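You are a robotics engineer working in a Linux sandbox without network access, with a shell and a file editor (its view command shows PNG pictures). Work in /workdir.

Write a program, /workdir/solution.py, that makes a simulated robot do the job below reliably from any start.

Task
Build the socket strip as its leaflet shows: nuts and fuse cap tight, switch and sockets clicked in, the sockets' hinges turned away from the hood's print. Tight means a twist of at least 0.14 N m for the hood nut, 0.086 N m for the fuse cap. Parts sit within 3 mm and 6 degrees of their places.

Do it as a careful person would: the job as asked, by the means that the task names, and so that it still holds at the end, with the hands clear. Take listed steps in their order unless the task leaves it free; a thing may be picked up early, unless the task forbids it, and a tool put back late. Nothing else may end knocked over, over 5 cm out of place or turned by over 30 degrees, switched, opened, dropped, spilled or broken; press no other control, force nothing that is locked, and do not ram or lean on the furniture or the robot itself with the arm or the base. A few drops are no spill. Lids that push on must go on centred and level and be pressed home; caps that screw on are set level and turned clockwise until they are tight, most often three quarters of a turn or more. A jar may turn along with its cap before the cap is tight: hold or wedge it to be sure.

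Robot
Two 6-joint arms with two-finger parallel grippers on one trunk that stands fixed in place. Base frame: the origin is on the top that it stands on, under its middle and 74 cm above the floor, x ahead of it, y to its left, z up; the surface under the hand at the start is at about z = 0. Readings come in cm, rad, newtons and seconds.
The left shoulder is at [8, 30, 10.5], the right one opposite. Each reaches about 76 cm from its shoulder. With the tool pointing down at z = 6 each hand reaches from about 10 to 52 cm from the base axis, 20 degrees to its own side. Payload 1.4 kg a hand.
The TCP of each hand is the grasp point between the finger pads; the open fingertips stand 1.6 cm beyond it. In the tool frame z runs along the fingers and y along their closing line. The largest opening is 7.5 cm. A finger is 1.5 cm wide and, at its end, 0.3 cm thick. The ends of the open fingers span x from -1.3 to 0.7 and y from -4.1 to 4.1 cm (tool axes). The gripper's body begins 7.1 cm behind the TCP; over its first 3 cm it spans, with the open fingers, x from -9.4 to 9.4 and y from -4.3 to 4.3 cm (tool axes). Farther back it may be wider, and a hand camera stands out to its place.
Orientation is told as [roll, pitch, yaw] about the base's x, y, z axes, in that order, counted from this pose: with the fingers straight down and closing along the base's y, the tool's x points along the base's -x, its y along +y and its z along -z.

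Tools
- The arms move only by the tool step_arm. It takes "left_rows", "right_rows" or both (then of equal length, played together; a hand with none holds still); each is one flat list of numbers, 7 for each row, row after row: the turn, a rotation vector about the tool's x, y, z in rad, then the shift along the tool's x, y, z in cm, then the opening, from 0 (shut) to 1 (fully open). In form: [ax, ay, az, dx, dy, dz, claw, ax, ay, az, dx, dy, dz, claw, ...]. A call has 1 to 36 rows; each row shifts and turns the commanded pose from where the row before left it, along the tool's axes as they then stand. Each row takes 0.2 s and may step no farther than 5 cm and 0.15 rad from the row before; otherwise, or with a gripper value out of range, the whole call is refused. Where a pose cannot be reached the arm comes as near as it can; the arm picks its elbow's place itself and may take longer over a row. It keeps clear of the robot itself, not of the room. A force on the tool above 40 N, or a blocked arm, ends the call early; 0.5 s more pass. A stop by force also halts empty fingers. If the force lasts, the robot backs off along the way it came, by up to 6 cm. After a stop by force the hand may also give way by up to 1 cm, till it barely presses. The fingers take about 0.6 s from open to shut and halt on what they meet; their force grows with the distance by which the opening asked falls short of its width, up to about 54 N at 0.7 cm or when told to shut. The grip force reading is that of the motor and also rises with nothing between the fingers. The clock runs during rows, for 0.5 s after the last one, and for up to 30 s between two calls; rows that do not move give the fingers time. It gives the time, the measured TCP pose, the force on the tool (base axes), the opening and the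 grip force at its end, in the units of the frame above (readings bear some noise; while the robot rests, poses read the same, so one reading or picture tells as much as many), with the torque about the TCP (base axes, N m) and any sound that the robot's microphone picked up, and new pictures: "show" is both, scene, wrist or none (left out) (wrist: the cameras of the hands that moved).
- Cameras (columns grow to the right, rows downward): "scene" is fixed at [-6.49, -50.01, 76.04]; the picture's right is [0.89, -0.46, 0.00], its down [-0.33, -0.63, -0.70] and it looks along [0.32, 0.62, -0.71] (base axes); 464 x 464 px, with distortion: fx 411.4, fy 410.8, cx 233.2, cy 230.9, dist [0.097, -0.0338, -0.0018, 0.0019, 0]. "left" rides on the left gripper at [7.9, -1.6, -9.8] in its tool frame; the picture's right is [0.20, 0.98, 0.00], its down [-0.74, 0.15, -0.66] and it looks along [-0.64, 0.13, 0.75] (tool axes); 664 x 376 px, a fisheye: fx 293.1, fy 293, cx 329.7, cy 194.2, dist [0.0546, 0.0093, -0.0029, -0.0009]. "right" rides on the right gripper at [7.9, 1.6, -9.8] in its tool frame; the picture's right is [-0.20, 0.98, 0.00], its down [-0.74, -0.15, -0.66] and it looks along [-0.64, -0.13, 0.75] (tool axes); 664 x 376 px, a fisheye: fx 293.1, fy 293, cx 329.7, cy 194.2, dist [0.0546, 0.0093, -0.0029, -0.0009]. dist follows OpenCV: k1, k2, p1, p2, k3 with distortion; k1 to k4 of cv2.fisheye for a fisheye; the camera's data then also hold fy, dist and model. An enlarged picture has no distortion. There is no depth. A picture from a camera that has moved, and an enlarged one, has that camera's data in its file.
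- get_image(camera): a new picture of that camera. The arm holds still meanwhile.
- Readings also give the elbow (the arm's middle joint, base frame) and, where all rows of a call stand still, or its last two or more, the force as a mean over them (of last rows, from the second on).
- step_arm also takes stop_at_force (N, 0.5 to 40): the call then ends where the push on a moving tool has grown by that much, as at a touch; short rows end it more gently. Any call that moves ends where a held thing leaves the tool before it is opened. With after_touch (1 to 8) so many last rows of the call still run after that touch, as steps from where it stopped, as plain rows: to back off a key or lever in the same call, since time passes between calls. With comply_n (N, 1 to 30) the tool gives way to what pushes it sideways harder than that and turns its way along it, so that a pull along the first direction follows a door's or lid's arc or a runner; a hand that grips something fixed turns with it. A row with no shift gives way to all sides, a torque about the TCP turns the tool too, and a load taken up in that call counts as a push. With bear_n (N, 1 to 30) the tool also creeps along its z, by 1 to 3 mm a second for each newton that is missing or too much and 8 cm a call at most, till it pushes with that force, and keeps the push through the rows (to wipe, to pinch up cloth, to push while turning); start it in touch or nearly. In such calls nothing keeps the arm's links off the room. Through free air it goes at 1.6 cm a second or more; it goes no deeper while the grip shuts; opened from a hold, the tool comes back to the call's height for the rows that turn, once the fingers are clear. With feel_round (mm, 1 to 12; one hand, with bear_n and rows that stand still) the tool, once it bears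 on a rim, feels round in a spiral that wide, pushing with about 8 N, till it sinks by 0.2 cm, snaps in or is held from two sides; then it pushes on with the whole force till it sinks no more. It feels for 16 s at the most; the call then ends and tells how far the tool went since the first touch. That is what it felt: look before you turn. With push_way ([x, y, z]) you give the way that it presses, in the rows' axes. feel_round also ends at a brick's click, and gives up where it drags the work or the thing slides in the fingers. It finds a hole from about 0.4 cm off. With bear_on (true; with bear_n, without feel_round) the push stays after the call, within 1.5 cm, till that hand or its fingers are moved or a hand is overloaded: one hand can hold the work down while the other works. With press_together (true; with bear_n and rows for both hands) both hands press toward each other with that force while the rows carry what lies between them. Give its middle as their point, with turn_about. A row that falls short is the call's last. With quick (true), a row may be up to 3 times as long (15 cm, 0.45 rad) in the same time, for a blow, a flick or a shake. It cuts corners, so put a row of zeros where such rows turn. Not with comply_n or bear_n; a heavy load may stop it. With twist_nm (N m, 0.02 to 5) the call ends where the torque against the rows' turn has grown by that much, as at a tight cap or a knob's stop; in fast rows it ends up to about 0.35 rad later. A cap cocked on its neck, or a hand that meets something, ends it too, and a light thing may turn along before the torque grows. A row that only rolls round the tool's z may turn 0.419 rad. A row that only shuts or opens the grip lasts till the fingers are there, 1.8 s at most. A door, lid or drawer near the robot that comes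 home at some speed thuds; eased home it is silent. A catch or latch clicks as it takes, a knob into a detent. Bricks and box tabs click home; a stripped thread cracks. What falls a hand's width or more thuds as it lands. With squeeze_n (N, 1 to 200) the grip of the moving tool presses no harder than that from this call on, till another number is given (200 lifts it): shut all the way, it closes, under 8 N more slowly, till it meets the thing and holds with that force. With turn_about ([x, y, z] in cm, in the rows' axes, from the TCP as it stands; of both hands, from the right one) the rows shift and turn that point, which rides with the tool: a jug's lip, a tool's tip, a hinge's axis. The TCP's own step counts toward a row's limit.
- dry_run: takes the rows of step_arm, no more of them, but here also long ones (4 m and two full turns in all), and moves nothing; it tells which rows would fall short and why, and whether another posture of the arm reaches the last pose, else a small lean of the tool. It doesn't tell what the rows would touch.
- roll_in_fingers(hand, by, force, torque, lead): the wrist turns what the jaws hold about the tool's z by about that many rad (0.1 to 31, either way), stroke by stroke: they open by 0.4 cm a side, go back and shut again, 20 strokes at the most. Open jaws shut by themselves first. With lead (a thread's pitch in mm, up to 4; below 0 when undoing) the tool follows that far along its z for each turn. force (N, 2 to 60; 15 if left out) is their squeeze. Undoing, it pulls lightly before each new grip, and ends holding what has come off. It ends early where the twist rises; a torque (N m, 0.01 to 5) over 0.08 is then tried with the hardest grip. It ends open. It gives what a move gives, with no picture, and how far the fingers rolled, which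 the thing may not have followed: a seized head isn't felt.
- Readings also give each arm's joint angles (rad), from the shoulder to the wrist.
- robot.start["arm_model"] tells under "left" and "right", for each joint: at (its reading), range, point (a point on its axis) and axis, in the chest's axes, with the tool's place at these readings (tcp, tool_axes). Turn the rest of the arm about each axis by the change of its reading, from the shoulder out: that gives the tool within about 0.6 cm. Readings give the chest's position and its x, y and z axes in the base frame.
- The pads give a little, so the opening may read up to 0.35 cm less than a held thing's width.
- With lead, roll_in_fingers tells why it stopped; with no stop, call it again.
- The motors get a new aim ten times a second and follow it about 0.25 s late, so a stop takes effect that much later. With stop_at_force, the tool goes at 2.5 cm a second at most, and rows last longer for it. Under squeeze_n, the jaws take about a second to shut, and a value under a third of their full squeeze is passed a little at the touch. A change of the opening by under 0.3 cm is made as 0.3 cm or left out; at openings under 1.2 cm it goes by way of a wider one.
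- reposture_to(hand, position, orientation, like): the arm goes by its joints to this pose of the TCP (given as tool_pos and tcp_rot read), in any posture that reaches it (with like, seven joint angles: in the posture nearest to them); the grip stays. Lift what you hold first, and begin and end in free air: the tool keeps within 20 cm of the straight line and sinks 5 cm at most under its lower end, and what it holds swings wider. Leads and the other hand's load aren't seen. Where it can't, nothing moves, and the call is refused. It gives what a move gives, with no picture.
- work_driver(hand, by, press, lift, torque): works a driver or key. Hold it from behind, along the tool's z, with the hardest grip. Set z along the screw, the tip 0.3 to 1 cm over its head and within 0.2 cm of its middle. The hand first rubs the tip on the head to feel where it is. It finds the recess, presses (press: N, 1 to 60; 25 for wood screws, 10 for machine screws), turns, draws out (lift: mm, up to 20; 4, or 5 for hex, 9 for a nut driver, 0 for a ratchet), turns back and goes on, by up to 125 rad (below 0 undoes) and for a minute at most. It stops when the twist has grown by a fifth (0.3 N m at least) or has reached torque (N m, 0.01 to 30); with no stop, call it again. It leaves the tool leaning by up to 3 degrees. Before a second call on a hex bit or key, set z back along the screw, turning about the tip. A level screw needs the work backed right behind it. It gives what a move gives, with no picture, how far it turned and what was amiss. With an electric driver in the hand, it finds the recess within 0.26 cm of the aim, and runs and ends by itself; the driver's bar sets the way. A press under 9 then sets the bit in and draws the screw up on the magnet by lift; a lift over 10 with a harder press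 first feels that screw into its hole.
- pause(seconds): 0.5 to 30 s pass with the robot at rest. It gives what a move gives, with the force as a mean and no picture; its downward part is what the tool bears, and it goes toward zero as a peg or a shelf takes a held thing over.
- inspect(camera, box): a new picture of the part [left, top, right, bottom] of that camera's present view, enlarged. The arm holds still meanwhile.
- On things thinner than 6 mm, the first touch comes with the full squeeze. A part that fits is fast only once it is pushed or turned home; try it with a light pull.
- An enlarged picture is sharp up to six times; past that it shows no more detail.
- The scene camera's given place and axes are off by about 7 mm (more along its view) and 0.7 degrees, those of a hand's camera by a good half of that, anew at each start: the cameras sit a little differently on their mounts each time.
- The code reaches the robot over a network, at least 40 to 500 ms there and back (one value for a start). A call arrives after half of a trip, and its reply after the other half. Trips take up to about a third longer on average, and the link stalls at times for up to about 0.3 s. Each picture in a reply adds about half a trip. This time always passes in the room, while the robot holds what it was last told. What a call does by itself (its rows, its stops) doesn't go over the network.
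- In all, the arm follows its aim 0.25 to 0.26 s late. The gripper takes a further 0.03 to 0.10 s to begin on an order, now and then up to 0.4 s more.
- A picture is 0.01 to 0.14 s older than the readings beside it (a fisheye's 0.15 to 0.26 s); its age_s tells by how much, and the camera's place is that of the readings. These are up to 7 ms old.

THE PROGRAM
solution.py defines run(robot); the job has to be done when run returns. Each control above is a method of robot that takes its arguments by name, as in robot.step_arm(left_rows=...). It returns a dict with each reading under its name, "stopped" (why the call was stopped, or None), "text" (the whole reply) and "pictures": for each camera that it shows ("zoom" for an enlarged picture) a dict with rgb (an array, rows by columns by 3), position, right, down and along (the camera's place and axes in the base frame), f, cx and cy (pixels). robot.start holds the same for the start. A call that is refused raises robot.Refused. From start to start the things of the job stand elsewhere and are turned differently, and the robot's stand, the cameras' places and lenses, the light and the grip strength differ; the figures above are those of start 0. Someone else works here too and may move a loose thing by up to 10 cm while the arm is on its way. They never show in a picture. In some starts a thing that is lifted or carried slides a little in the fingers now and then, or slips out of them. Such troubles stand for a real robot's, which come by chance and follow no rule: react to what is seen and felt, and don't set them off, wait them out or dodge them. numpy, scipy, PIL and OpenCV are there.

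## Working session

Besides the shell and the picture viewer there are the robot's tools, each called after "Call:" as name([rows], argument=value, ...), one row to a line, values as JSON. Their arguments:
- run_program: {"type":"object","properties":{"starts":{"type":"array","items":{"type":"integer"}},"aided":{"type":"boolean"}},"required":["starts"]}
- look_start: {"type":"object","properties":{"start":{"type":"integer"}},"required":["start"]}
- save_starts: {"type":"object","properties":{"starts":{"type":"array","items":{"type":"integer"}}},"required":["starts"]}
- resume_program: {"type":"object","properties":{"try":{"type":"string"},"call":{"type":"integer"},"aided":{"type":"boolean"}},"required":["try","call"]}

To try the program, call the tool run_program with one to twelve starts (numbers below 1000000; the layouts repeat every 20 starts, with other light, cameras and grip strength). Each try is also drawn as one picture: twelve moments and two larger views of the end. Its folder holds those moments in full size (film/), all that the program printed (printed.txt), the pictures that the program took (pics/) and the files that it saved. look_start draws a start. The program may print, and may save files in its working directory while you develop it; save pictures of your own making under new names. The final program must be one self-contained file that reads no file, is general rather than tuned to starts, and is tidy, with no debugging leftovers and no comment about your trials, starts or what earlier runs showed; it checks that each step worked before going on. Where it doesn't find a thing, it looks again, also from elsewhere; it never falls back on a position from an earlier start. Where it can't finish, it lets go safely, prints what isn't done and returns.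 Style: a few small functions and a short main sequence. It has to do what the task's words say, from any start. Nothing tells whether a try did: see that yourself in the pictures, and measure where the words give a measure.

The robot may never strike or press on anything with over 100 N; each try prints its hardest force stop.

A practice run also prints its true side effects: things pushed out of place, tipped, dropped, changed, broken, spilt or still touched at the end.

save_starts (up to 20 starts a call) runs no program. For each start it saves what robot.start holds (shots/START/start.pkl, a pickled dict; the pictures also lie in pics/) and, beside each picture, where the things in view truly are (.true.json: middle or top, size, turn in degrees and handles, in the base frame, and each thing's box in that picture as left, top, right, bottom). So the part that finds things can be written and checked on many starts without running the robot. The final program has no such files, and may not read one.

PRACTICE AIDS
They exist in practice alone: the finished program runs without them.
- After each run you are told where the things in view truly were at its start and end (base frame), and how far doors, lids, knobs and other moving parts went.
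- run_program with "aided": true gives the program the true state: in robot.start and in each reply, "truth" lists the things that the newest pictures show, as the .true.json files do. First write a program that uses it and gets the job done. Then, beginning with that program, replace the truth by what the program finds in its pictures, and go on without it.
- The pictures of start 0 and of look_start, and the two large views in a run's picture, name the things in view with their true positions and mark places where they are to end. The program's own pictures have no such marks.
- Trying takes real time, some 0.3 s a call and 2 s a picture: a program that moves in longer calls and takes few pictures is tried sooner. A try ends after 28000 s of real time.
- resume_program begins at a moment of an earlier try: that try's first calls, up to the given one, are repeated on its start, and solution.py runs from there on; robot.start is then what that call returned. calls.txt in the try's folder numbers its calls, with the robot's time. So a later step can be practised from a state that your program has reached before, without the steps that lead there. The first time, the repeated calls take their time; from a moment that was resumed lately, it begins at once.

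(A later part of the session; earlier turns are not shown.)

```bash
cd /workdir; cat src/d_*.py src/e_*.py
```

```text
# ---------------------------------------------------------------- fitting shapes to pictures

Body = namedtuple("Body", "shape frame blind", defaults=[False])
Outline = namedtuple("Outline", "points normals contrast ends along")
Fit = namedtuple("Fit", "frame quality count info")
FAIR, GOOD, SURE = 0.3, 0.45, 0.58  # shares of a shape's edges that a picture bears out
VIVID = np.float32(2.5 * np.eye(3) - 0.5)  # hue counts for more than brightness, which shadows change


class Picture:
    """An enlarged picture with its pinhole camera."""

    def __init__(self, data, frame):
        self.frame, self.rgb = frame, data["rgb"]
        self.f, self.centre = data["f"], np.array([data["cx"], data["cy"]])
        self.size = np.array(self.rgb.shape[1::-1])
        self.levels = {}

    @property
    def eye(self):
        return self.frame[:3, 3]

    def pixels(self, points):
        seen = apply(inv(self.frame), points)
        return self.centre + self.f * seen[..., :2] / np.maximum(seen[..., 2:], 0.5)

    def rays(self, pixels):
        flat = (pixels - self.centre) / self.f
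        return np.c_[flat, np.ones(len(flat))] @ self.frame[:3, :3].T

    def bounds(self, body):
        pixels = self.pixels(apply(body.frame, body.shape.points))
        return np.clip(pixels.min(0) - 20, 0, self.size), np.clip(pixels.max(0) + 20, 0, self.size)

    def holds(self, pixels, margin=4):
        return ((pixels > margin) & (pixels < self.size - 1 - margin)).all(-1)

    def gradients(self, step=1):
        """Colour steps across and down the picture shrunk by step, in grey levels of a sharp edge."""
        if step not in self.levels:
            smooth = cv2.GaussianBlur(self.rgb @ VIVID, (0, 0), 0.9 * step)[::step, ::step]
            gain = 0.42 * 130 / np.clip(np.median(self.rgb), 70, 190)
            self.levels[step] = [cv2.Sobel(smooth, -1, *way) * np.float32(gain) for way in ((1, 0), (0, 1))]
        return self.levels[step]


def outline(picture, body, others, spacing=5.0, limit=900):
    """Points on a body's visible edges, with the colour step that is expected across each."""
    shape, frame = body.shape, body.frame
    ends = shape.drawn_edges(apply(inv(frame), picture.eye))
    tips = picture.pixels(apply(frame, shape.points[ends]))
    length = np.minimum(norm(tips[:, 1] - tips[:, 0], axis=1), 2500)
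    total = np.r_[0, np.cumsum(length)]
    marks = np.arange(spacing / 2, total[-1], spacing)
    edge = np.searchsorted(total, marks) - 1
    ends, along = ends[edge], (marks - total[edge]) / length[edge]
    run = shape.points[ends[:, 1]] - shape.points[ends[:, 0]]
    points = shape.points[ends[:, 0]] + along[:, None] * run
    pixels = picture.pixels(apply(frame, points))
    depth = apply(inv(picture.frame) @ frame, points)[:, 2]
    keep = np.flatnonzero(picture.holds(pixels) & (depth > 2))
    if len(keep) > 2 * limit:
        keep = keep[np.linspace(0, len(keep) - 1, 2 * limit).astype(int)]
    ends, along, run, points, pixels, depth = (a[keep] for a in (ends, along, run, points, pixels, depth))
    normals = (picture.pixels(apply(frame, points + 1e-3 * run)) - pixels)[:, ::-1] * [1, -1]
    normals /= norm(normals, axis=1, keepdims=True) + 1e-12
    rays = picture.rays(np.vstack([pixels, pixels - 1.5 * normals, pixels + 1.5 * normals]))
    nearest, colour = np.full(len(rays), 1e5), np.tile(np.array(MAT, float), (len(rays), 1))
    for each in [body, *others]:
        met, shade = each.shape.cast(each.frame, picture.eye, rays)
        colour[met < nearest] = np.nan if each.blind else shade[met < nearest]
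        nearest = np.minimum(nearest, met)
    _, before, after = colour.reshape(3, -1, 3)
    contrast = np.nan_to_num(after - before) @ VIVID
    seen = (nearest[:len(points)] > depth - 0.04) & (norm(contrast, axis=1) > 24)
    return Outline(*(a[seen] for a in (points, normals, contrast, ends, along)))


def importance(edges):
    return np.minimum(norm(edges.contrast, axis=1) / 150, 1)


def agreement(step, expected):
    """How well a measured colour step bears out an edge of the expected size, from 0 to 1."""
    return np.tanh(np.maximum(step, 0) / (10 + 0.25 * expected)) ** 2


def edge_offsets(picture, frame, edges, reach):
    """Offsets and strengths of the matching colour steps across each outline point."""
    offsets = np.arange(-reach - 1, reach + 2, dtype=float)
    pixels = picture.pixels(apply(frame, edges.points))
    grid = (pixels[:, None] + offsets[:, None] * edges.normals[:, None]).astype(np.float32)
    across, down = (cv2.remap(g, grid, None, cv2.INTER_LINEAR) for g in picture.gradients(1))
    steps = across * edges.normals[:, None, :1] + down * edges.normals[:, None, 1:]
    size = norm(edges.contrast, axis=1, keepdims=True)
    profile = np.einsum("nsc,nc->ns", steps, edges.contrast / size)
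    low, mid, high = profile[:, :-2], profile[:, 1:-1], profile[:, 2:]
    peak = (mid > low) & (mid >= high)
    fine = np.where(peak, 0.5 * (low - high) / np.minimum(low - 2 * mid + high, -1e-6), 0)
    return offsets[1:-1] + fine, peak * agreement(mid, size)


def edge_rates(picture, frame, edges):
    """Pixels that each outline point moves across its edge for a twist of the body in its own frame."""
    relative = inv(picture.frame) @ frame
    seen = apply(relative, edges.points)
    inward = -(edges.normals * seen[:, :2]).sum(1) / seen[:, 2]
    pull = (np.c_[edges.normals, inward] * picture.f / seen[:, 2:]) @ relative[:3, :3]
    return np.c_[pull, np.cross(edges.points, pull)]


def nearest_edges(offsets, strength, moved_by, width):
    """For each outline point, the way to the edge that most likely is its own, and the trust in it."""
    gaps = offsets - moved_by[:, None]
    weight = strength * np.exp(-0.5 * (gaps / width) ** 2)
    total = weight.sum(1)
    return (weight * gaps).sum(1) / (total + 1e-9), total / (total + 0.25)


def leeway(shifts, turns):
    """The covariance of a pose that may be off by so many cm and degrees along and about its axes."""
    return np.diag(np.r_[np.ones(3) * shifts, np.ones(3) * np.radians(turns)] ** 2)


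def refine(picture, body, others, prior, spread, reaches=(12, 6, 3)):
    """Fit a body to the picture's edges; spread is the covariance of its pose about the prior."""
    frame, stiffness = body.frame, inv(spread)
    for reach in reaches:
        edges = outline(picture, body._replace(frame=frame), others)
        if len(edges.points) < 8:
            return Fit(frame, 0.0, 0, stiffness)
        offsets, strength = edge_offsets(picture, frame, edges, reach)
        rates, step = edge_rates(picture, frame, edges), np.zeros(6)
        drift = twist(inv(prior) @ frame)
        for width in np.geomspace(0.6 * reach, max(0.2 * reach, 0.8), 6):
            gaps, trust = nearest_edges(offsets, strength, rates @ step, width)
            weight = trust * importance(edges) / (8 * (0.3 + 0.2 * width) ** 2)
            info = rates.T @ (weight[:, None] * rates) + stiffness
            step += np.linalg.solve(info, rates.T @ (weight * gaps) - stiffness @ (drift + step))
        frame = frame @ pose(step[:3], step[3:])
    slack = np.clip(0.03 * picture.f / norm(frame[:3, 3] - picture.eye), 1.6, 3)
    near = np.exp(-0.5 * ((offsets - (rates @ step)[:, None]) / slack) ** 2)
    return Fit(frame, np.average((strength * near).max(1), weights=importance(edges)), len(near), info)


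def slide(picture, body, others, reach, step=3):
    """The frame that the best shift across the picture, by up to reach cm, gives a body, and its score."""
    edges = outline(picture, body, others, spacing=2.0 * step, limit=200)
    if len(edges.points) < 8:
        return 0.0, body.frame
    points = apply(body.frame, edges.points)
    depth = np.median(apply(inv(picture.frame), points)[:, 2])
    span = int(reach * picture.f / depth / step) + 1
    field = np.pad(np.dstack(picture.gradients(step)), ((span, span + 1), (span, span + 1), (0, 0)))
    size = norm(edges.contrast, axis=1)
    weight = importance(edges)
    probes = (edges.normals[:, :, None] * (edges.contrast / size[:, None])[:, None]).reshape(-1, 6)
    score = np.zeros((2 * span + 1,) * 2, np.float32)
    corners = np.round(picture.pixels(points) / step).astype(int)
    for (u, v), probe, expected, w in zip(corners, probes.astype(np.float32), size, weight):
        score += w * agreement(field[v:v + 2 * span + 1, u:u + 2 * span + 1] @ probe, np.float32(expected))
    v, u = np.unravel_index(score.argmax(), score.shape)
    way = picture.frame[:3, :2] @ (np.array([u, v]) - span) * step * depth / picture.f
    return score.max() / weight.sum(), shift(*way) @ body.frame
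# ---------------------------------------------------------------- arms

JOINTS = [0, 1, 3, 4, 5, 6]
DOWN = spin(y=180)
WIDEST = 7.5
DRAG = np.array([0.0045, 0.012, 0.0085, 0.006, 0.005, 0.005])  # rad by which friction keeps each joint behind
STIFFNESS = np.array([80, 80, 80, 10, 10, 10]) * 100  # N cm per rad


class Failure(Exception):
    """A step did not work."""


def pointing(position, yaw=0.0, tilt=0.0):
    """A tool pose with the fingers down, facing yaw, and tilted forward by tilt."""
    return shift(*position) @ spin(z=yaw) @ spin(y=-tilt) @ DOWN


class Chain:
    """The kinematics of one arm: a swivel, three joints in an upright plane, and a wrist that leans and rolls."""

    def __init__(self, start, hand):
        model, chest = start["arm_model"][hand], np.array(start["chest position"])
        self.zero, self.points, self.axes = (np.array(model[key])[JOINTS] for key in ("at", "point", "axis"))
        self.points = self.points + chest
        self.axes /= norm(self.axes, axis=1, keepdims=True)
        self.low, self.high = np.array(model["range"])[JOINTS].T
        self.home = pose(model["tcp"] + chest, Rotation.from_matrix(np.transpose(model["tool_axes"])).as_matrix())
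        self.foot = self.points[0] * [1, 1, 0]
        lean, roll = apply(inv(self.home), self.points[4:])
        self.wrist = np.r_[roll[:2], lean[2]]
        self.links = norm(np.diff([*self.points[1:4], apply(self.home, self.wrist)], axis=0), axis=1)
        self.shoulder = complex(self.points[1, 2], norm((self.points[1] - self.foot)[:2]))
        self.signs = np.sign(self.axes[range(6), [2, 1, 1, 1, 0, 2]])
        self.datum = self.zero - self.signs * self.bends(self.home)

    def motion(self, angles):
        """The tool's pose and how each joint shifts and turns it."""
        turn, offset, axes, points = np.eye(3), np.zeros(3), np.zeros((6, 3)), np.zeros((6, 3))
        for i, angle in enumerate(angles - self.zero):
            axes[i], points[i] = turn @ self.axes[i], turn @ self.points[i] + offset
            turn = turn @ cv2.Rodrigues(self.axes[i] * angle)[0]
            offset = points[i] - turn @ self.points[i]
        frame = pose(offset, turn) @ self.home
        return frame, np.vstack([np.cross(axes, frame[:3, 3] - points).T, axes.T])

    def tool(self, angles):
        return self.motion(angles)[0]

    def bends(self, frame):
        """The angles between the links that put the tool at the frame; not numbers if it is too far."""
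        x, y, z = apply(frame, self.wrist) - self.foot
        swivel = np.arctan2(y, x)
        turn = pose(turn=(0, 0, -swivel)) @ frame @ DOWN
        pitch, lean, roll = np.arctan2(turn[0, 2], turn[2, 2]), -np.arcsin(turn[1, 2]), np.arctan2(*turn[1, :2])
        upper, fore, hand = self.links
        span = complex(z, np.hypot(x, y)) + hand * np.exp(1j * pitch) - self.shoulder
        cosine = (abs(span) ** 2 - upper ** 2 - fore ** 2) / (2 * upper * fore)
        elbow = np.arccos(cosine) if abs(cosine) < 0.98 else np.nan
        rise = np.angle(span) - np.angle(upper + fore * np.exp(1j * elbow))
        return np.array([swivel, rise, elbow, pitch - rise - elbow, lean, roll])

    def solve(self, frame):
        return self.datum + self.signs * self.bends(frame)

    def polish(self, frame, angles):
        """Bring angles that nearly give the frame right onto it."""
        now, rates = self.motion(angles)
        miss = np.r_[frame[:3, 3] - now[:3, 3], cv2.Rodrigues(frame[:3, :3] @ now[:3, :3].T)[0].ravel()]
        return angles + np.linalg.solve(rates, miss)


class Arm:
    """One arm with its camera. Its error, six joint offsets and a shift, is found by looking."""

    def __init__(self, robot, hand):
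        self.robot, self.hand, self.chain = robot, hand, Chain(robot.start, hand)
        self.lens = robot.start["pictures"][hand]
        self.error, self.opening, self.load, self.grip = np.zeros(9), WIDEST, None, None
        self.snags = []  # the postures in which it has been blocked
        self.note(robot.start)
        self.aim, self.command = self.read, self.tool
        axes = Rotation.from_matrix(np.transpose([self.lens[key] for key in ("right", "down", "along")]))
        self.mount = inv(self.tool) @ pose(self.lens["position"], axes.as_matrix())

    def note(self, reply):
        self.reply = reply
        turn = Rotation.from_euler("xyz", self.reading("tcp_rot")).as_matrix()
        frame = pose(self.reading("tool_pos"), turn) @ DOWN
        self.read = self.chain.polish(frame, np.array(self.reading("joint angles"))[JOINTS])

    def reading(self, name):
        return self.reply[f"{self.hand}_{name}"]

    def tool_at(self, angles):
        """Where the tool truly is at these readings."""
        return shift(*self.error[6:]) @ self.chain.tool(angles + self.error[:6])

    @property
    def tool(self):
        return self.tool_at(self.read)

    @property
    def width(self):
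        return self.reading("gripper_width")

    def solve(self, frame):
        """The readings at which the tool is truly at the frame."""
        frame = shift(*-self.error[6:]) @ frame
        angles = self.chain.solve(frame)
        if np.isnan(angles).any():
            raise Failure(f"the {self.hand} arm is too short")
        return self.chain.polish(frame, angles) - self.error[:6]

    def room(self, frame):
        """By how many rad the joints stay within their limits with the tool at the frame."""
        angles = self.chain.solve(shift(*-self.error[6:]) @ frame) - self.error[:6]
        room = np.minimum(angles - self.chain.low, self.chain.high - angles).min()
        return -1.0 if np.isnan(room) else room

    def rows(self, route, pace=1.0):
        """Rows, rounded as the robot takes them, through a list of joint angles, and the pose that they command."""
        rows, begin, command = [], self.aim, self.command
        for goal in np.clip(route, self.chain.low + 0.003, self.chain.high - 0.003):
            for count in itertools.count(max(1, int(np.abs(goal - begin).max() / 0.2 / pace))):
                frames = [self.chain.tool(angles) for angles in np.linspace(begin, goal, count + 1)]
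                steps = [twist(inv(a) @ b) for a, b in zip(frames, frames[1:])]
                if max(max(norm(step[:3]) / 4.8, norm(step[3:]) / 0.148) for step in steps) < pace:
                    break
            for frame in frames[1:]:
                step = twist(inv(command) @ frame)
                way, turn = step[:3].round(2), step[3:].round(4)
                rows.append([*turn, *way, self.opening / WIDEST])
                command = command @ pose(way, turn)
            begin = goal
        return np.array(rows), command

    def allows(self, route):
        """Whether the robot can follow the route without meeting itself."""
        rows = next(rows for rows, _ in (self.rows(route, pace) for pace in (1, 2, 4)) if len(rows) <= 36)
        return "fall short" not in self.robot.dry_run(**{self.hand + "_rows": rows.ravel().tolist()})["text"]

    def reset_aim(self):
        """Tell the arm to stay where it is, so that its aim is known again."""
        self.aim, self.command = self.read, self.chain.tool(self.read)
        self.note(self.robot.reposture_to(hand=self.hand, position=self.reading("tool_pos"),
                                          orientation=self.reading("tcp_rot")))

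    def play(self, route, pace=1.0, **options):
        """Follow the route; returns whether it ran to its end."""
        rows, self.command = self.rows(route, pace)
        self.aim = np.clip(route[-1], self.chain.low + 0.003, self.chain.high - 0.003)
        for first in range(0, len(rows), 36):
            self.note(self.robot.step_arm(**{self.hand + "_rows": rows[first:first + 36].ravel().tolist()}, **options))
            if self.reply["stopped"] or "out of reach" in self.reply["text"]:
                if "blocked" in self.reply["text"] or "out of reach" in self.reply["text"]:
                    self.snags.append(self.read)
                self.reset_aim()
                return False
        return True

    def picture(self, point, radius):
        """An enlarged picture of what lies within the radius round a point."""
        seen = apply(inv(self.tool @ self.mount), point)
        lens = self.lens
        matrix = np.array([[lens["f"], 0, lens["cx"]], [0, lens["fy"], lens["cy"]], [0, 0, 1]])
        middle = cv2.fisheye.projectPoints(seen[None, None], np.zeros(3), np.zeros(3), matrix, np.array(lens["dist"]))[0]
        half = np.clip(lens["f"] * np.arctan(radius / norm(seen)), 56, 230) * np.array([1, 0.5])
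        middle = np.clip(middle.ravel(), half, lens["rgb"].shape[1::-1] - half)
        reply = self.robot.inspect(camera=self.hand, box=np.r_[middle - half, middle + half].astype(int).tolist())
        return HandPicture(self, reply["pictures"]["zoom"])


class HandPicture(Picture):
    """A picture from a hand's camera, whose place follows the arm's calibration."""

    def __init__(self, arm, data):
        super().__init__(data, None)
        self.arm, self.read, self.width = arm, arm.read, round(arm.width, 1)
        self.update()
        hidden = np.zeros(self.rgb.shape[:2], np.uint8)
        loads = [apply(arm.grip, arm.load.shape.points)] if arm.load else []
        for points in [solid.points for solid in hand_shape(self.width).solids[:5]] + loads:
            cv2.fillConvexPoly(hidden, cv2.convexHull(self.pixels(apply(self.tool, points)).astype(np.int32)), 1)
        self.free = 1 - cv2.dilate(hidden, np.ones((15, 15)))

    def tones(self):
        """The picture's tones, balanced by the mat, which fills most of what lies below the camera."""
        pixels = np.mgrid[:self.size[0]:8, :self.size[1]:8].reshape(2, -1).T
        rays = self.rays(pixels)
        below = (self.free[pixels[:, 1], pixels[:, 0]] > 0) & (rays[:, 2] < -0.6 * norm(rays, axis=1))
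        colours = self.rgb[pixels[below, 1], pixels[below, 0]]
        off = (tones(colours) - tones(MAT))[:, :2]
        for width in (0.15, 0.08, 0.04):
            near = norm(off, axis=1) < max(width, np.percentile(norm(off, axis=1), 10))
            off -= np.median(off[near], axis=0)
        return tones(cv2.blur(self.rgb, (3, 3)) * (MAT / np.median(colours[near], axis=0)))

    def update(self):
        self.tool = self.arm.tool_at(self.read)
        self.frame = self.tool @ self.arm.mount
        self.fingers = Body(finger_shape(self.width), self.tool, blind=True)
```

```bash
cd /workdir; cat src/f_*.py src/g_*.py src/h_*.py
```

```text
# ---------------------------------------------------------------- the parts and where they are


class Part:
    """A part of the kit. It is at frame; seat is its place on the strip, and it looks the same each symmetry degrees."""

    def __init__(self, kind, shape, symmetry, seat=None, name=None):
        self.kind, self.name, self.shape, self.symmetry, self.seat = kind, name or kind, shape, symmetry, seat
        self.low, self.high = shape.points.min(0), shape.points.max(0)
        self.radius = norm(shape.points[:, :2], axis=1).max()
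        self.frame, self.entered = None, False

    @property
    def body(self):
        return Body(self.shape, self.frame)

    @property
    def middle(self):
        return apply(self.frame, (self.low + self.high) / 2)

    def ends(self, frame):
        return apply(frame, [(x, 0, self.high[2] / 2) for x in (self.low[0], self.high[0])])

    def is_near(self, frame, distance, degrees):
        turn, period = heading(inv(self.frame) @ frame), self.symmetry or 1
        return norm((frame - self.frame)[:2, 3]) < distance and abs((turn + period / 2) % period - period / 2) < degrees


def kit():
    """The parts in the order in which the leaflet puts them on the base."""
    bars = [Part("bar", bar_shape(colour), 180, shift(4.2, y, 0.3), f"{name} bar") for name, (y, colour) in LANES.items()]
    return [*bars,
            Part("gland", gland_shape(), 360, shift(-15, 0, 0.3)),
            Part("block", block_shape(), 180, shift(SWITCH_X, 0, 0.3)),
            Part("hood", hood_shape(), 360, shift(z=0.3)),
            *(Part("nut", nut_shape(), 0, shift(x, 0, 4.1)) for x in STUDS),
            Part("fuse", fuse_shape(), 0, shift(TUBE, 0, 2.4)),
            Part("cap", cap_shape(), 0, shift(TUBE, 0, 4.27)),
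            Part("switch", switch_shape(), 360, shift(SWITCH_X, 0, 2.32)),
            *(Part("socket", socket_shape(), 360, shift(x, 0, 1.77)) for x in SOCKET_XS)]


def flat(frame):
    return shift(*frame[:2, 3]) @ spin(z=heading(frame))


class Calibration:
    """A Kalman filter over the arms' errors and the places of the parts that lie on the table."""

    def __init__(self, arms, parts):
        self.arms = arms
        self.rows = {arm: slice(9 * i, 9 * i + 9) for i, arm in enumerate(arms)}
        self.rows.update({part: slice(18 + 3 * i, 21 + 3 * i) for i, part in enumerate(parts)})
        self.spread = np.zeros((18 + 3 * len(parts),) * 2)
        self.last = {arm: arm.read for arm in arms}
        for arm in arms:
            # In the posture that an arm starts in, its offsets turn the tool but hardly shift it.
            causes = np.eye(9)
            causes[6:, :6] = -arm.chain.motion(arm.read)[1][:3]
            causes *= [0.01, 0.02, 0.025, 0.06, 0.03, 0.04, 0.3, 0.2, 0.25]
            self.spread[self.rows[arm], self.rows[arm]] = causes @ causes.T
        for part in parts:
            self.forget(part)

    def forget(self, part, distance=1.0, degrees=8.0):
        rows = self.rows[part]
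        self.spread[rows], self.spread[:, rows] = 0, 0
        self.spread[rows, rows] = np.diag(np.square([distance, distance, np.radians(degrees)]))

    def doubt(self, arm):
        """By how many rad an arm's hand may be turned from where it is thought to be."""
        rates = np.c_[arm.chain.motion(arm.read)[1][3:], np.zeros((3, 3))]
        return np.sqrt(np.trace(rates @ self.spread[self.rows[arm], self.rows[arm]] @ rates.T) / 2)

    def expect(self, picture, part):
        """How the part's pose as seen changes with the filter's numbers, and that pose's covariance."""
        arm = picture.arm
        own = self.rows[arm].start + np.arange(6)
        self.spread[own, own] += 0.003 ** 2 * np.minimum(norm(picture.read - self.last[arm]), 1)
        self.last[arm] = picture.read
        motion = arm.chain.motion(picture.read + arm.error[:6])[1]
        shifts = motion[:3] + np.cross(motion[3:].T, part.frame[:3, 3] - picture.tool[:3, 3]).T
        back = part.frame[:3, :3].T
        rates = np.zeros((6, len(self.spread)))
        rates[:, self.rows[arm]] = -np.block([[back @ shifts, back], [back @ motion[3:], np.zeros((3, 3))]])
        rates[[0, 1, 5], self.rows[part]] = np.eye(3)
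        ray = np.r_[apply(inv(part.frame), picture.eye) * 0.015 / part.radius, 0, 0, 0]
        return rates, rates @ self.spread @ rates.T + np.outer(ray, ray) + leeway(0.06, 0.2 + 1 / part.radius)

    def learn(self, picture, part, fit):
        rates, spread = self.expect(picture, part)
        gain = self.spread @ rates.T @ inv(spread)
        change = gain @ twist(inv(part.frame) @ fit.frame)
        self.spread -= gain @ (spread - inv(fit.info)) @ gain.T
        for thing, rows in self.rows.items():
            if thing in self.arms:
                thing.error = thing.error + change[rows]
            elif thing.frame is not None:
                thing.frame = thing.frame @ pose([*change[rows][:2], 0], [0, 0, change[rows][2]])
        picture.update()


def find_fingers(picture):
    """Correct the place of a hand's camera by where the fingers show in its picture."""
    fingers = picture.fingers._replace(blind=False)
    _, frame = slide(picture, fingers, [], 1.3)
    fit = refine(picture, fingers._replace(frame=frame), [], frame, leeway(0.6, 0.3), (20, 12, 6, 3))
    if fit.quality > GOOD:
        picture.arm.mount = inv(fit.frame) @ picture.frame
    return fit.quality > GOOD
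# ---------------------------------------------------------------- spotting parts by colour, as seen from above

GRID = 3  # points per cm
# The colour by which each part is spotted, and the height at which it shows.
SIGNS = {"base": (FLOOR, 0.4), "hood": (WHITE, 3.6), "strip": (WHITE, 3.9), "socket": (NAVY, 3.1),
         "switch": (RED, 2.4), "block": (ORANGE, 1.3), "cap": (YELLOW, 1.3), "holder": (WOOD, 1.2),
         "gland": (BLACK, 1.5), "nut": (BLACK, 1), **{f"{name} bar": (colour, 0.6) for name, (_, colour) in LANES.items()}}


def tones(colours):
    """Two hues, which shadows leave alone, and the brightness of colours."""
    return np.log(np.asarray(colours, np.float32) + 8) @ np.float32([[1, 0, 1 / 3], [-1, -1, 1 / 3], [0, 1, 1 / 3]])


def level_grid(low, high, z):
    return np.stack(np.meshgrid(*[np.arange(a, b, 1 / GRID) for a, b in zip(low, high)], z), -1)[:, :, 0]


def visibility(picture, points):
    """How well a picture shows each point of a grid: best from right above, not at all behind the hand."""
    way = points - picture.eye
    free = cv2.remap(picture.free, picture.pixels(points).astype(np.float32), None, cv2.INTER_NEAREST)
    return free * (way @ picture.frame[:3, 2] > 1) * (way[..., 2] / norm(way, axis=2)) ** 4


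def clarity(picture, part, frame):
    """How well a picture would show the part at the frame; above 0.1 only with both its ends in view."""
    return (visibility(picture, part.ends(frame)[None]).min()
            + 0.1 * visibility(picture, apply(frame, part.shape.points)[None]).mean())


def likeness(pictures, points, colour):
    """How much each point of a grid has the colour, from 0 to 1."""
    key, total, weights = tones(colour), 0, 1e-4
    tolerance = np.r_[[0.025 + 0.46 * norm((key - tones(MAT))[:2])] * 2, 0.8]
    for picture in pictures:
        seen = cv2.remap(picture.tones, picture.pixels(points).astype(np.float32), None, cv2.INTER_LINEAR)
        weight = visibility(picture, points) ** 2
        total, weights = total + weight * np.exp(-np.square((seen - key) / tolerance).sum(2)), weights + weight
    return np.float32(total / weights)


def within(part, frame, points, margin):
    """Which points lie over or under a part that is at the frame."""
    local = apply(inv(frame), points)[..., :2]
    return ((local > part.low[:2] - margin) & (local < part.high[:2] + margin)).all(-1)


def stencil(patch, yaw):
    """A filter that counts for the footprint of a patch of points at the yaw, and against the ring round it."""
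    half = int((norm(patch[:, :2], axis=1).max() + 2) * GRID)
    inside = np.zeros((2 * half + 1,) * 2, np.uint8)
    corners = apply(spin(z=yaw), patch)[:, :2] * GRID + half
    cv2.fillConvexPoly(inside, cv2.convexHull(np.int32(corners * 16)), 1, shift=4)
    away = cv2.distanceTransform(1 - inside, cv2.DIST_L2, 3) / GRID
    ring = (away > 0.7) & (away < 1.8)
    return np.float32(inside / inside.sum() - ring / ring.sum())


def likely_places(pictures, part, middle, reach, others):
    """The few places within reach of the middle that look most like the part: a score and frames to try for each."""
    colour, height = SIGNS[part.name]
    patch = np.vstack([solid.points for solid in part.shape.solids if solid.colour == colour])
    centre = (patch.min(0) + patch.max(0)) / 2 * [1, 1, 0]
    points = level_grid(middle - reach - part.radius, middle + reach + part.radius, height)
    field = likeness(pictures, points, colour)
    for other in others:
        field[within(other, other.frame, points, 0.1)] = 0
    yaws, step = (np.arange(0, 180, 3), 180) if part.radius > 4 else ([0, 45, 90, 135], 30)
    scores = np.array([cv2.filter2D(field, -1, stencil(patch - centre, yaw), borderType=cv2.BORDER_CONSTANT) for yaw in yaws])
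    best = scores.max(0) * (np.abs(points[..., :2] - middle) < reach).all(2)
    places, least = [], max(0.4 * best.max(), 0.08)
    while len(places) < 8 and best.max() > least:
        at = np.unravel_index(best.argmax(), best.shape)
        place = shift(*points[at][:2]) @ spin(z=yaws[scores[:, at[0], at[1]].argmax()])
        places.append((best[at], [place @ spin(z=turn) @ shift(*-centre) for turn in range(0, part.symmetry or 1, step)]))
        best[within(part, place @ shift(*-centre), points, 1)] = 0
    return places
# ---------------------------------------------------------------- what is known of the workplace


def best(fits):
    return max(fits, key=lambda fit: fit.quality)


class Scene:
    """The arms and the parts. Parts that are seated become one shape with the strip."""

    def __init__(self, robot):
        self.robot = robot
        self.arms = [Arm(robot, hand) for hand in ("left", "right")]
        self.strip, self.holder = Part("base", base_shape(), 360), Part("holder", holder_shape(), 90)
        self.kit = kit()
        self.fuse = next(part for part in self.kit if part.kind == "fuse")
        self.parts = [self.strip, self.holder, *self.kit]
        self.calibration = Calibration(self.arms, self.parts)
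        self.seated, self.spots = [], []
        self.set_workplace(None)

    def set_workplace(self, frame):
        """Note where the leaflet stands, and with it all else that is fixed."""
        self.workplace, self.fixtures = frame, []
        for shapes, place in ((mount_shapes(), shift()), (workplace_shapes(), frame)):
            for shape in shapes if place is not None else []:
                self.fixtures.append(Part("fixture", shape, 360))
                self.fixtures[-1].frame = place

    def lying(self, but=None):
        """The parts that are known to be on the table."""
        held = [arm.load for arm in self.arms]
        return [part for part in self.parts if part.frame is not None and part is not but and part not in held]

    def obstacles(self, but):
        return self.lying(but) + self.fixtures

    def seat(self, part):
        self.seated.append(part)
        part.frame = None
        solids = [moved(each.seat, solid) for each in self.seated for solid in each.shape.solids]
        self.strip.shape = Shape(solids + base_shape().solids)
        if part.kind == "hood":
            self.strip.name = "strip"

    def around(self, picture, body):
        """The bodies that may hide a body in the picture, or show behind it."""
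        arm = picture.arm
        bodies = [part.body for part in self.lying()]
        if arm.load:
            bodies.append(Body(arm.load.shape, picture.tool @ arm.grip))
        low, high = picture.bounds(body)
        near = [picture.fingers]
        for other in bodies:
            first, last = picture.bounds(other)
            if other.shape is not body.shape and (first < high).all() and (last > low).all():
                near.append(other)
        return near

    def match(self, picture, body, spread):
        """Fit a body whose pose has this covariance: roughly first if it may be far off."""
        others, prior = self.around(picture, body), body.frame
        reach = min(2.5 * np.sqrt(np.diag(spread)[:3].max()), np.ptp(body.shape.points, axis=0).max() / 2 + 0.3, 4)
        if reach > 0.6:
            body = body._replace(frame=slide(picture, body, others, reach)[1])
        return refine(picture, body, others, prior, spread, (20, 12, 6, 3))

    def measure(self, picture, part, least=GOOD):
        """Fit a part where it is thought to be; a good fit corrects its place and the arm's error."""
        fit = self.match(picture, part.body, self.calibration.expect(picture, part)[1])
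        seen = inv(picture.tool) @ fit.frame
        if fit.quality > least:
            self.calibration.learn(picture, part, fit)
        return fit._replace(frame=picture.tool @ seen)

    def spot(self, pictures, part, middle, reach):
        """The best fit of a part that stands on the table within reach of the middle."""
        found, others = [(0, Fit(None, 0, 0, None))], self.obstacles(but=part)
        for score, frames in likely_places(pictures, part, middle[:2], reach, others):
            if score + 1 < max(merit for merit, _ in found):
                break
            picture = max(pictures, key=lambda picture: clarity(picture, part, frames[0]))
            doubt = np.degrees(self.calibration.doubt(picture.arm))
            spread = leeway([0.5, 0.5, 0.12 + 0.3 * doubt], [1 + doubt, 1 + doubt, 10 if part.radius < 4 else 3])
            fit = best(self.match(picture, Body(part.shape, frame), spread) for frame in frames)
            if fit.count > 12 and not any(within(other, other.frame, fit.frame[:3, 3], -0.3) for other in others):
                found.append((score + fit.quality, fit))
        return max(found, key=lambda pair: pair[0])[1]

    def place(self, part, frame, pictures):
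        """Take a part to stand at about the frame, and measure it in the pictures that show it."""
        part.frame = flat(frame)
        self.calibration.forget(part, 3, 10)
        for picture in sorted(pictures, key=lambda picture: -clarity(picture, part, part.frame))[:8]:
            if (visibility(picture, apply(part.frame, part.shape.points)[None]) > 0.1).mean() > 0.75:
                self.measure(picture, part)
                for each in pictures:
                    each.update()
        if part is self.holder:
            self.fuse.frame = part.frame @ shift(z=0.4)
```

```bash
cd /workdir; cat src/i_*.py src/j_*.py src/k_*.py
```

```text
# ---------------------------------------------------------------- moving

CRUISE = 7.5  # the height at which fingertips and loads cross the table
ROOM = 0.04  # rad that joints keep from their limits


def lowest(arm, frame):
    """The height of the lowest point of the hand and its load with the tool at the frame."""
    points = hand_shape(round(arm.opening, 1)).points
    if arm.load:
        points = np.vstack([points, apply(arm.grip, arm.load.shape.points)])
    return apply(frame, points)[:, 2].min()


def raised(arm, frame, height=CRUISE):
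    """The frame lifted till all is above the height, and leaned outward as far as the joints need it."""
    x, y, _ = frame[:3, 3] - arm.chain.foot
    axis = np.array([y, -x, 0]) / np.hypot(x, y)
    for inward, lean in itertools.product((0, 3, 6), np.radians(np.arange(0, 50, 2))):
        leaned = pose(frame[:3, 3] + inward * np.cross(axis, [0, 0, 1]), pose(turn=axis * lean)[:3, :3] @ frame[:3, :3])
        leaned = shift(z=max(height - lowest(arm, leaned), 0)) @ leaned
        if arm.room(leaned) > ROOM / 2:
            return leaned
    raise Failure("the arm cannot rise there")


def straight(arm, start, end, step=2.5):
    """Joint angles along the straight way between two frames."""
    way = twist(inv(start) @ end)
    count = 1 + int(max(norm(way[:3]) / step, norm(way[3:]) / 0.14))
    frames = [start @ pose(*np.split(way * share / count, 2)) for share in range(1, count)]
    return [*(arm.solve(frame) for frame in frames if arm.room(frame) > -1), arm.solve(end)]


def leading(arm, route):
    """The route with its end pushed on by as much as friction keeps the joints back."""
    before = [arm.read, *route][-2]
    return [*route[:-1], route[-1] + DRAG * np.tanh((route[-1] - before) / 0.003)]


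def upright_way(arm, frame):
    """Joint angles from the frame straight up, as far as the joints allow, and on to the height for crossing."""
    top = raised(arm, frame)
    rungs = [shift(z=z) @ frame for z in np.arange(0, min(top[2, 3] - frame[2, 3], 4.6), 1.5)]
    rungs = [frame, *itertools.takewhile(lambda rung: arm.room(rung) > 0, rungs[1:])]
    return [*map(arm.solve, rungs), *straight(arm, rungs[-1], top)]


def way_to(arm, frame):
    """The route up, across the table and down to the frame."""
    up, down = upright_way(arm, arm.tool), upright_way(arm, frame)[::-1]
    between = np.linspace(up[-1], down[0], 2 + int(np.abs(up[-1] - down[0]).max() / 0.4))[1:-1]
    return [*up[1:], *(arm.solve(raised(arm, arm.tool_at(angles), CRUISE - 0.5)) for angles in between), *down]


def travel(arm, frame):
    route = leading(arm, way_to(arm, frame))
    if not arm.play([*route, route[-1]]):
        raise Failure("the arm was stopped on its way")


def move(arm, frame, step=2.5, **options):
    return arm.play(leading(arm, straight(arm, arm.tool, frame, step)), **options)


def shaking(route, first, last, shoulder=1.0):
    """The route with a shake on it that frees the joints from friction; its size goes from first to last."""
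    sizes = np.linspace(first, last, len(route)) * (-1) ** np.arange(len(route))
    return [*(np.array(route) + sizes[:, None] * DRAG * [1, shoulder, -1, 1, 1, 1]), route[-1]]


def settle(arm, frame, tolerance=0.08, tries=3):
    """Bring the tool right to the frame."""
    goal = aim = arm.solve(frame)
    for _ in range(tries):
        miss = twist(inv(frame) @ arm.tool)
        if norm(miss[:2]) < tolerance and abs(miss[2]) < 2 * tolerance and norm(miss[3:]) < 0.01:
            break
        arm.play(shaking([aim] * 8, 1.8, 0.6))
        aim = aim + 0.5 * (goal - arm.read)


def ease_up(arm, height):
    """Rise straight up with the joints kept free, so that the hand does not swerve."""
    rungs = [shift(z=z) @ arm.tool for z in np.linspace(0, height, 2 + int(abs(height) / 0.35))[1:]]
    route = [arm.solve(rung) for rung in itertools.takewhile(lambda rung: arm.room(rung) > -0.02, rungs)]
    arm.play(shaking(route or [arm.read], 1.2, 1.2))


def pushing(arm, angles, force):
    """The aim that makes the soft joints push the tool down with the force while they stand at the angles."""
    return angles - force * arm.chain.motion(angles + arm.error[:6])[1][2] / STIFFNESS


def press(arm, force):
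    """Push straight down with the force, and let up again."""
    arm.play([pushing(arm, arm.read, share * force) for share in (0.2, 0.4, 0.6, 0.8, 1, 1, 1)])
    arm.play([pushing(arm, arm.read, share * force) for share in (0.6, 0.3, 0)])


def set_fingers(arm, opening, **options):
    arm.opening = opening
    arm.play([arm.aim], **options)


def park(arm):
    """Fold the arm up, out of the other's way."""
    side = np.sign(arm.chain.foot[1])
    spot = pointing(arm.chain.foot + [21, 5 * side, 21], 13 * side, 30)
    if norm((arm.tool - spot)[:3, 3]) > 4:
        travel(arm, spot)
# ---------------------------------------------------------------- choosing an arm and a grip

# In a part's frame: where the fingertips go, which way the tool faces, and the part's width between the fingers.
Hold = namedtuple("Hold", "tips yaw width")
HOLDS = {
    "bar": [Hold((0, 0, 0.3), yaw, 0.6) for yaw in (0, 180)],
    "gland": [Hold((-2.05, 0, 0.7), 0, 2.77), Hold((-1.5, 0, 0.75), 180, 2.77)],
    "block": [Hold((0, 0, 0.7), yaw, 1.8 if yaw % 180 else 3.8) for yaw in range(0, 360, 90)],
    "hood": [Hold((0, 0, 1.6), yaw, 6) for yaw in (0, 180)],
    "nut": [Hold((0, 0, 0.3), yaw, 2.14) for yaw in range(0, 360, 30)],
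    "fuse": [Hold((0, 0, 2.1), yaw, 0.6) for yaw in range(0, 360, 30)],
    "cap": [Hold((0, 0, 0.6), yaw, 1.94) for yaw in range(0, 360, 30)],
    "switch": [Hold((0, 0, 1.35), yaw, 3.3) for yaw in (0, 180)],
    "socket": [Hold((0, 0, 2.95), yaw, 4.35) for yaw in (90, 270)],
}
TILTS, LEANS = (0, 10, 20, 30, 40, -15, -30), (0, 8, -8, 16, -16)
Grip = namedtuple("Grip", "cost arm hold tilt lean gape goal", defaults=[0, 0, None, None])


def tool_for(hold, tilt=0, lean=0):
    """The tool's pose in the part's frame, tilted about the fingers' closing line and leaned to a side."""
    rise = np.abs(np.sin(np.radians([tilt, lean]))) @ [0.5, hold.width / 3 * (hold.tips[2] < 1)]
    return shift(z=rise) @ pointing(hold.tips, hold.yaw, tilt) @ spin(x=lean) @ shift(z=-FINGERTIP)


def holding(part, grip):
    """The tool's pose once the fingers are shut. Only a bar is narrow enough to follow their lean."""
    return tool_for(grip.hold, grip.tilt, 0 if part.kind == "bar" else grip.lean)


def clearance(scene, part, tool, width):
    """The gap, up to 1 cm, between the hand and everything but the part."""
    hand = hand_shape(round(width, 1))
    gap = min(1, 3 * apply(tool, hand.points)[:, 2].min())
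    for other in scene.obstacles(but=part):
        if other.shape.gap(apply(inv(other.frame), tool[None, :3, 3]), 17) < 17:
            gap = other.shape.gap(apply(inv(other.frame) @ tool, hand.wire), gap)
            gap = hand.gap(apply(inv(tool) @ other.frame, other.shape.points), gap)
    return gap


def risk(scene, arm, part, tool, width, rise=2.5):
    """How undesirable it is to have the hand there and rise from there: infinite if it cannot be."""
    room = arm.room(tool)
    room = min(room, arm.room(shift(z=rise) @ tool)) if room > 0 else 0
    gap = clearance(scene, part, tool, width) if room > ROOM / 2 else -1
    if gap < -0.4:
        return np.inf
    snags = sum(np.exp(-norm(arm.solve(tool) - snag) ** 2 / 0.15) for snag in arm.snags)
    cramped = max(15 - norm((tool[:3, 3] - arm.chain.foot)[:2]), 0) / 2
    return 0.15 / room + 10 * (1 - gap) ** 3 + 20 * snags + cramped


def ranked(grips):
    return sorted((grip for grip in grips if grip.cost < np.inf), key=lambda grip: grip.cost)


def leaning(grips):
    return [grip._replace(cost=grip.cost + (lean / 5) ** 2, lean=lean) for grip in grips for lean in LEANS]


def taking(scene, part, start, grips, most=8):
    """The best of the grips that can be had with the part at the start; among others the fingers open less."""
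    found = []
    for grip in ranked(grips):
        if len(found) >= most and grip.cost > found[most - 1].cost:
            break
        for spare, extra in ((1.4, 0), (0.7, 2)):
            gape = min(grip.hold.width + spare, WIDEST)
            cost = risk(scene, grip.arm, part, start @ tool_for(grip.hold, grip.tilt, grip.lean), gape, 1.8)
            found = ranked([*found, grip._replace(cost=grip.cost + cost + extra, gape=gape)])
            if cost < 3:
                break
    return found[:most]


def leaving(scene, part, grip, goals):
    """The grip with the best of the goals for it to leave the part at."""
    costs = [risk(scene, grip.arm, part, goal @ holding(part, grip), grip.hold.width + 0.3) for goal in goals]
    return grip._replace(cost=grip.cost + min(costs), goal=goals[np.argmin(costs)])


def seating_grips(scene, part):
    """The grips with which the part can be brought to the mouth of its seat: upright, unless the part is round."""
    mouth = shift(z=FITS[part.kind].entry) @ scene.strip.frame @ part.seat
    goals = [mouth @ spin(z=turn) for turn in range(0, 360, part.symmetry or 30)]
    holds, grips = HOLDS[part.kind], []
    for arm, tilt in itertools.product(scene.arms, [0] if part.symmetry else TILTS[:3]):
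        if part.symmetry:
            grips += [leaving(scene, part, Grip(0, arm, hold), goals) for hold in holds]
        elif part.kind == "fuse" or len(yaw_span(arm, apply(mouth, (0, 0, 0.5)))) > 12:
            grip = leaving(scene, part, Grip((tilt / 8) ** 2, arm, holds[0], tilt), goals)
            grips += [grip._replace(hold=hold, goal=grip.goal @ spin(z=-hold.yaw)) for hold in holds]
    return ranked(grips)


def yaw_span(arm, point):
    """The longest run of headings, clockwise in steps of 10 degrees, in which the hand can stand over a point."""
    runs = itertools.groupby(range(360, -361, -10), lambda yaw: arm.room(pointing(point, yaw)) > 0.08)
    return max((list(yaws) for fine, yaws in runs if fine), key=len, default=[])


def free_places(scene, part):
    """Poses on the open table between the arms and the strip where the part would have room."""
    x, y = scene.strip.frame[:2, 3]
    spots = itertools.product(np.arange(17, x + 13, 2.0), np.arange(y - 28, y + 28, 2.0))
    places = [shift(*spot) @ spin(z=turn) for spot in spots for turn in range(0, 360, 30)]
    outline = part.shape.points * [1, 1, 0] if part.radius > 4 else disc(part.radius, [0], MAT, sides=8).points
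    outline = np.vstack([outline * share + [0, 0, 0.2] for share in (0, 0.3, 0.6, 1)])[::1 + len(outline) // 20]
    points = np.array([apply(place, outline) for place in places])
    room = np.full(len(places), 2.5)
    for other in scene.obstacles(but=part):
        local = apply(inv(other.frame), points)
        outside = np.maximum(other.low - local, local - other.high)[..., :2]
        room = np.minimum(room, norm(np.maximum(outside, 0), axis=2).min(1))
    return [place for place, gap in zip(places, room) if gap >= max(np.sort(room)[-200], 1)]


def relay_grips(scene, part, seating):
    """Grips that bring the part to a free place from which a seating grip can take it."""
    grips = [Grip((tilt / 15) ** 2, arm, hold, tilt) for arm in scene.arms for hold in HOLDS[part.kind] for tilt in TILTS]
    seating = [grip for grip in seating if grip.cost < seating[0].cost + 2][:None if part.symmetry else 1]
    places, found = free_places(scene, part), []
    ease = [max(grip.arm.room(place @ tool_for(grip.hold, grip.tilt)) for grip in seating) for place in places]
    for grip in taking(scene, part, part.frame, leaning(grips) if part.symmetry else grips):
        tool = holding(part, grip)
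        merit = [min(room, grip.arm.room(place @ tool), 0.3) - 0.002 * norm((place - part.frame)[:2, 3])
                 for place, room in zip(places, ease)]
        goals = [places[index] for index in np.argsort(merit)[-12:]]
        goals = [goal for goal in goals if any(then.cost < seating[0].cost + 3 for then in taking(scene, part, goal, seating, 1))]
        found += [leaving(scene, part, grip, goals)] if goals else []
    return ranked(found)


def can_reach(scene, arm, tool):
    """Whether the arm can get to a pose without meeting the robot, once the other arm is out of the way."""
    for other in scene.arms:
        if other is not arm:
            park(other)
    with contextlib.suppress(Failure):
        return arm.allows(way_to(arm, tool))


def choose_grip(scene, part):
    """The grip to take a part with, and whether it can seat the part; if not, it has a free place as its goal."""
    seating = seating_grips(scene, part)
    options = [(grip, True) for grip in taking(scene, part, part.frame, leaning(seating) if part.kind == "bar" else seating)]
    if seating and part is not scene.fuse and (not options or options[0][0].cost > seating[0].cost + 6):
        options += [(grip._replace(cost=grip.cost + seating[0].cost + 3), False) for grip in relay_grips(scene, part, seating)]
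    for grip, direct in sorted(options, key=lambda option: option[0].cost):
        if can_reach(scene, grip.arm, part.frame @ tool_for(grip.hold, grip.tilt, grip.lean)):
            return grip, direct
    raise Failure(f"no hand can take the {part.name}")
# ---------------------------------------------------------------- finding things

# The order in which parts are looked for: those that could be taken for others come first.
SEARCH_ORDER = ["hood", "socket", "switch", "block", "cap", "holder", "bar", "nut", "gland"]
WORK_AREA = (-26, 2.5, 0), np.array([26, 34.5])  # its middle, from the leaflet's foot, and half its size
EYE_HEIGHT = 26


def viewpoints(scene, points, earlier):
    """Arms and tool poses for looking at points on the table: the best first, and not as pictures were taken before."""
    middle, options = np.mean(points, axis=0) * [1, 1, 0], []
    arms = [arm for arm in scene.arms if arm.load] or scene.arms
    for arm, yaw, tilt, side in itertools.product(arms, range(0, 360, 20), (-15, 0, 15, 30, 45), (-0.45, 0, 0.45)):
        tool = pointing((0, 0, 0), yaw, tilt)
        ray = (tool @ arm.mount)[:3, :3] @ (side, -0.45, 1)
        tool = shift(*middle + EYE_HEIGHT * ray / ray[2] - (tool @ arm.mount)[:3, 3]) @ tool
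        tool = shift(z=max(CRUISE + 1 - lowest(arm, tool), 0)) @ tool
        if arm.room(tool) > ROOM and norm((tool[:3, 3] - arm.chain.foot)[:2]) > 21:
            across, down, depth = apply(inv(tool @ arm.mount), points).T
            angles, hidden = arm.solve(tool), arm.load is not None and arm.load.kind == "hood" and not side
            cost = 25 * (1 - (ray[2] / norm(ray)) ** 4) + 12 * np.hypot(across / depth, 1.8 * (down / depth + 0.45)).max()
            cost += sum(15 * max(1 - norm(angles - picture.read), 0) for picture in earlier if picture.arm is arm)
            options.append((cost + 2 * norm(angles - arm.read) + 50 * hidden, arm, tool))
    return [option[1:] for option in sorted(options, key=lambda option: option[0])]


def view(scene, points, earlier=()):
    """A list with a wide picture of points on the table; it is empty if no hand can get there."""
    for arm, tool in viewpoints(scene, points, earlier)[:12]:
        if clearance(scene, arm.load, tool, WIDEST) == 1 and can_reach(scene, arm, tool):
            if not arm.load:
                arm.opening = WIDEST
            with contextlib.suppress(Failure):
                travel(arm, tool)
            return [arm.picture(apply(arm.tool @ arm.mount, (0, 0, 10)), 1000)]
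    return []


def search(scene, part):
    """Look for a part round where it was, and then all over the work area; returns the pictures that this took."""
    part = scene.holder if part is scene.fuse else part
    near = [] if part.frame is None else [part.ends(part.frame)] * 4
    pictures = []
    for points in near + [[spot] for spot in scene.spots] * 2:
        for _ in range(3):
            pictures += view(scene, points, pictures)
            fit = scene.spot(pictures[-1:], part, np.mean(points, axis=0), 18) if pictures else None
            if not fit or fit.quality < GOOD - 0.1 * (part is scene.strip):
                break
            if fit.quality > GOOD + 0.05 and clarity(pictures[-1], part, fit.frame) > 0.3:
                scene.place(part, fit.frame, pictures[-2:])
                return pictures
            points = part.ends(fit.frame)
    raise Failure(f"the {part.name} is not to be seen")


def find_workplace(scene, pictures):
    """The workplace reaches from the yellow line on the base's right to the wooden foot of the leaflet behind it."""
    x, y = scene.strip.frame[:2, 3]
    ahead, right = level_grid((x + 10, y - 14), (x + 36, y + 14), 0), level_grid((x - 15, y - 44), (x + 15, y - 18), 0)
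    wood, yellow = likeness(pictures, ahead, WOOD).mean(0), likeness(pictures, right, YELLOW).mean(1)
    rise = wood[GRID:] - wood[:-GRID]
    if min(rise.max(), yellow.max()) < 0.08:
        raise Failure("the bounds of the workplace are not to be seen")
    scene.set_workplace(shift(ahead[0, rise.argmax(), 0], right[yellow.argmax(), 0, 1] + 31.1))


def survey(scene):
    """Find the base, look over the work area round it and note where the parts are."""
    for arm in scene.arms:
        arm.reset_aim()
        park(arm)
        if not any(find_fingers(arm.picture(arm.tool[:3, 3], radius)) for radius in (5.6, 7, 4.8)):
            raise Failure(f"the {arm.hand} camera does not show its fingers")
    scene.spots = [(32, y, 0) for y in (20, 5, 35, -10, 50, -25)]
    pictures = search(scene, scene.strip)
    rows = [[(x, y, 0) for x in (-18, -2, 14)][::way] for y, way in ((28, 1), (10, -1), (-8, 1), (-26, -1))]
    scene.spots = list(scene.strip.frame[:3, 3] + np.vstack(rows))
    for spot in scene.spots[::-1]:
        pictures += view(scene, [spot])
    scene.place(scene.strip, scene.strip.frame, pictures)
    find_workplace(scene, pictures)
    parts = [part for kind in SEARCH_ORDER for part in scene.parts if part.kind == kind]
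    for part in parts:
        fit = scene.spot(pictures, part, apply(scene.workplace, WORK_AREA[0]), WORK_AREA[1])
        if fit.quality > GOOD + 0.05:
            scene.place(part, fit.frame, pictures)
    find_workplace(scene, pictures)
    for part in parts:
        if part.frame is None:
            search(scene, part)


def confirm(scene, arm, part, least):
    """Look closely at a part under the hand and correct its place; returns whether it was seen there."""
    in_holder = part is scene.fuse and part.frame[2, 3] < 1
    part = scene.holder if in_holder else part
    picture = arm.picture(part.middle, max(part.radius + 1.5, 4.5))
    scene.calibration.forget(part, 0.4, 4)
    fit = scene.match(picture, part.body, scene.calibration.expect(picture, part)[1])
    if part.frame[2, 3] < 0.2 and part.radius < 4:
        rival = scene.spot([picture], part, part.middle, 2.5)
        if rival.quality > max(fit.quality + 0.015, least) and not part.is_near(rival.frame, 0.5, 10):
            fit, part.frame = rival, flat(rival.frame)
    if fit.quality > least:
        scene.measure(picture, part, FAIR)
    if in_holder:
        scene.fuse.frame = part.frame @ shift(z=0.4)
    return fit.quality > least
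```

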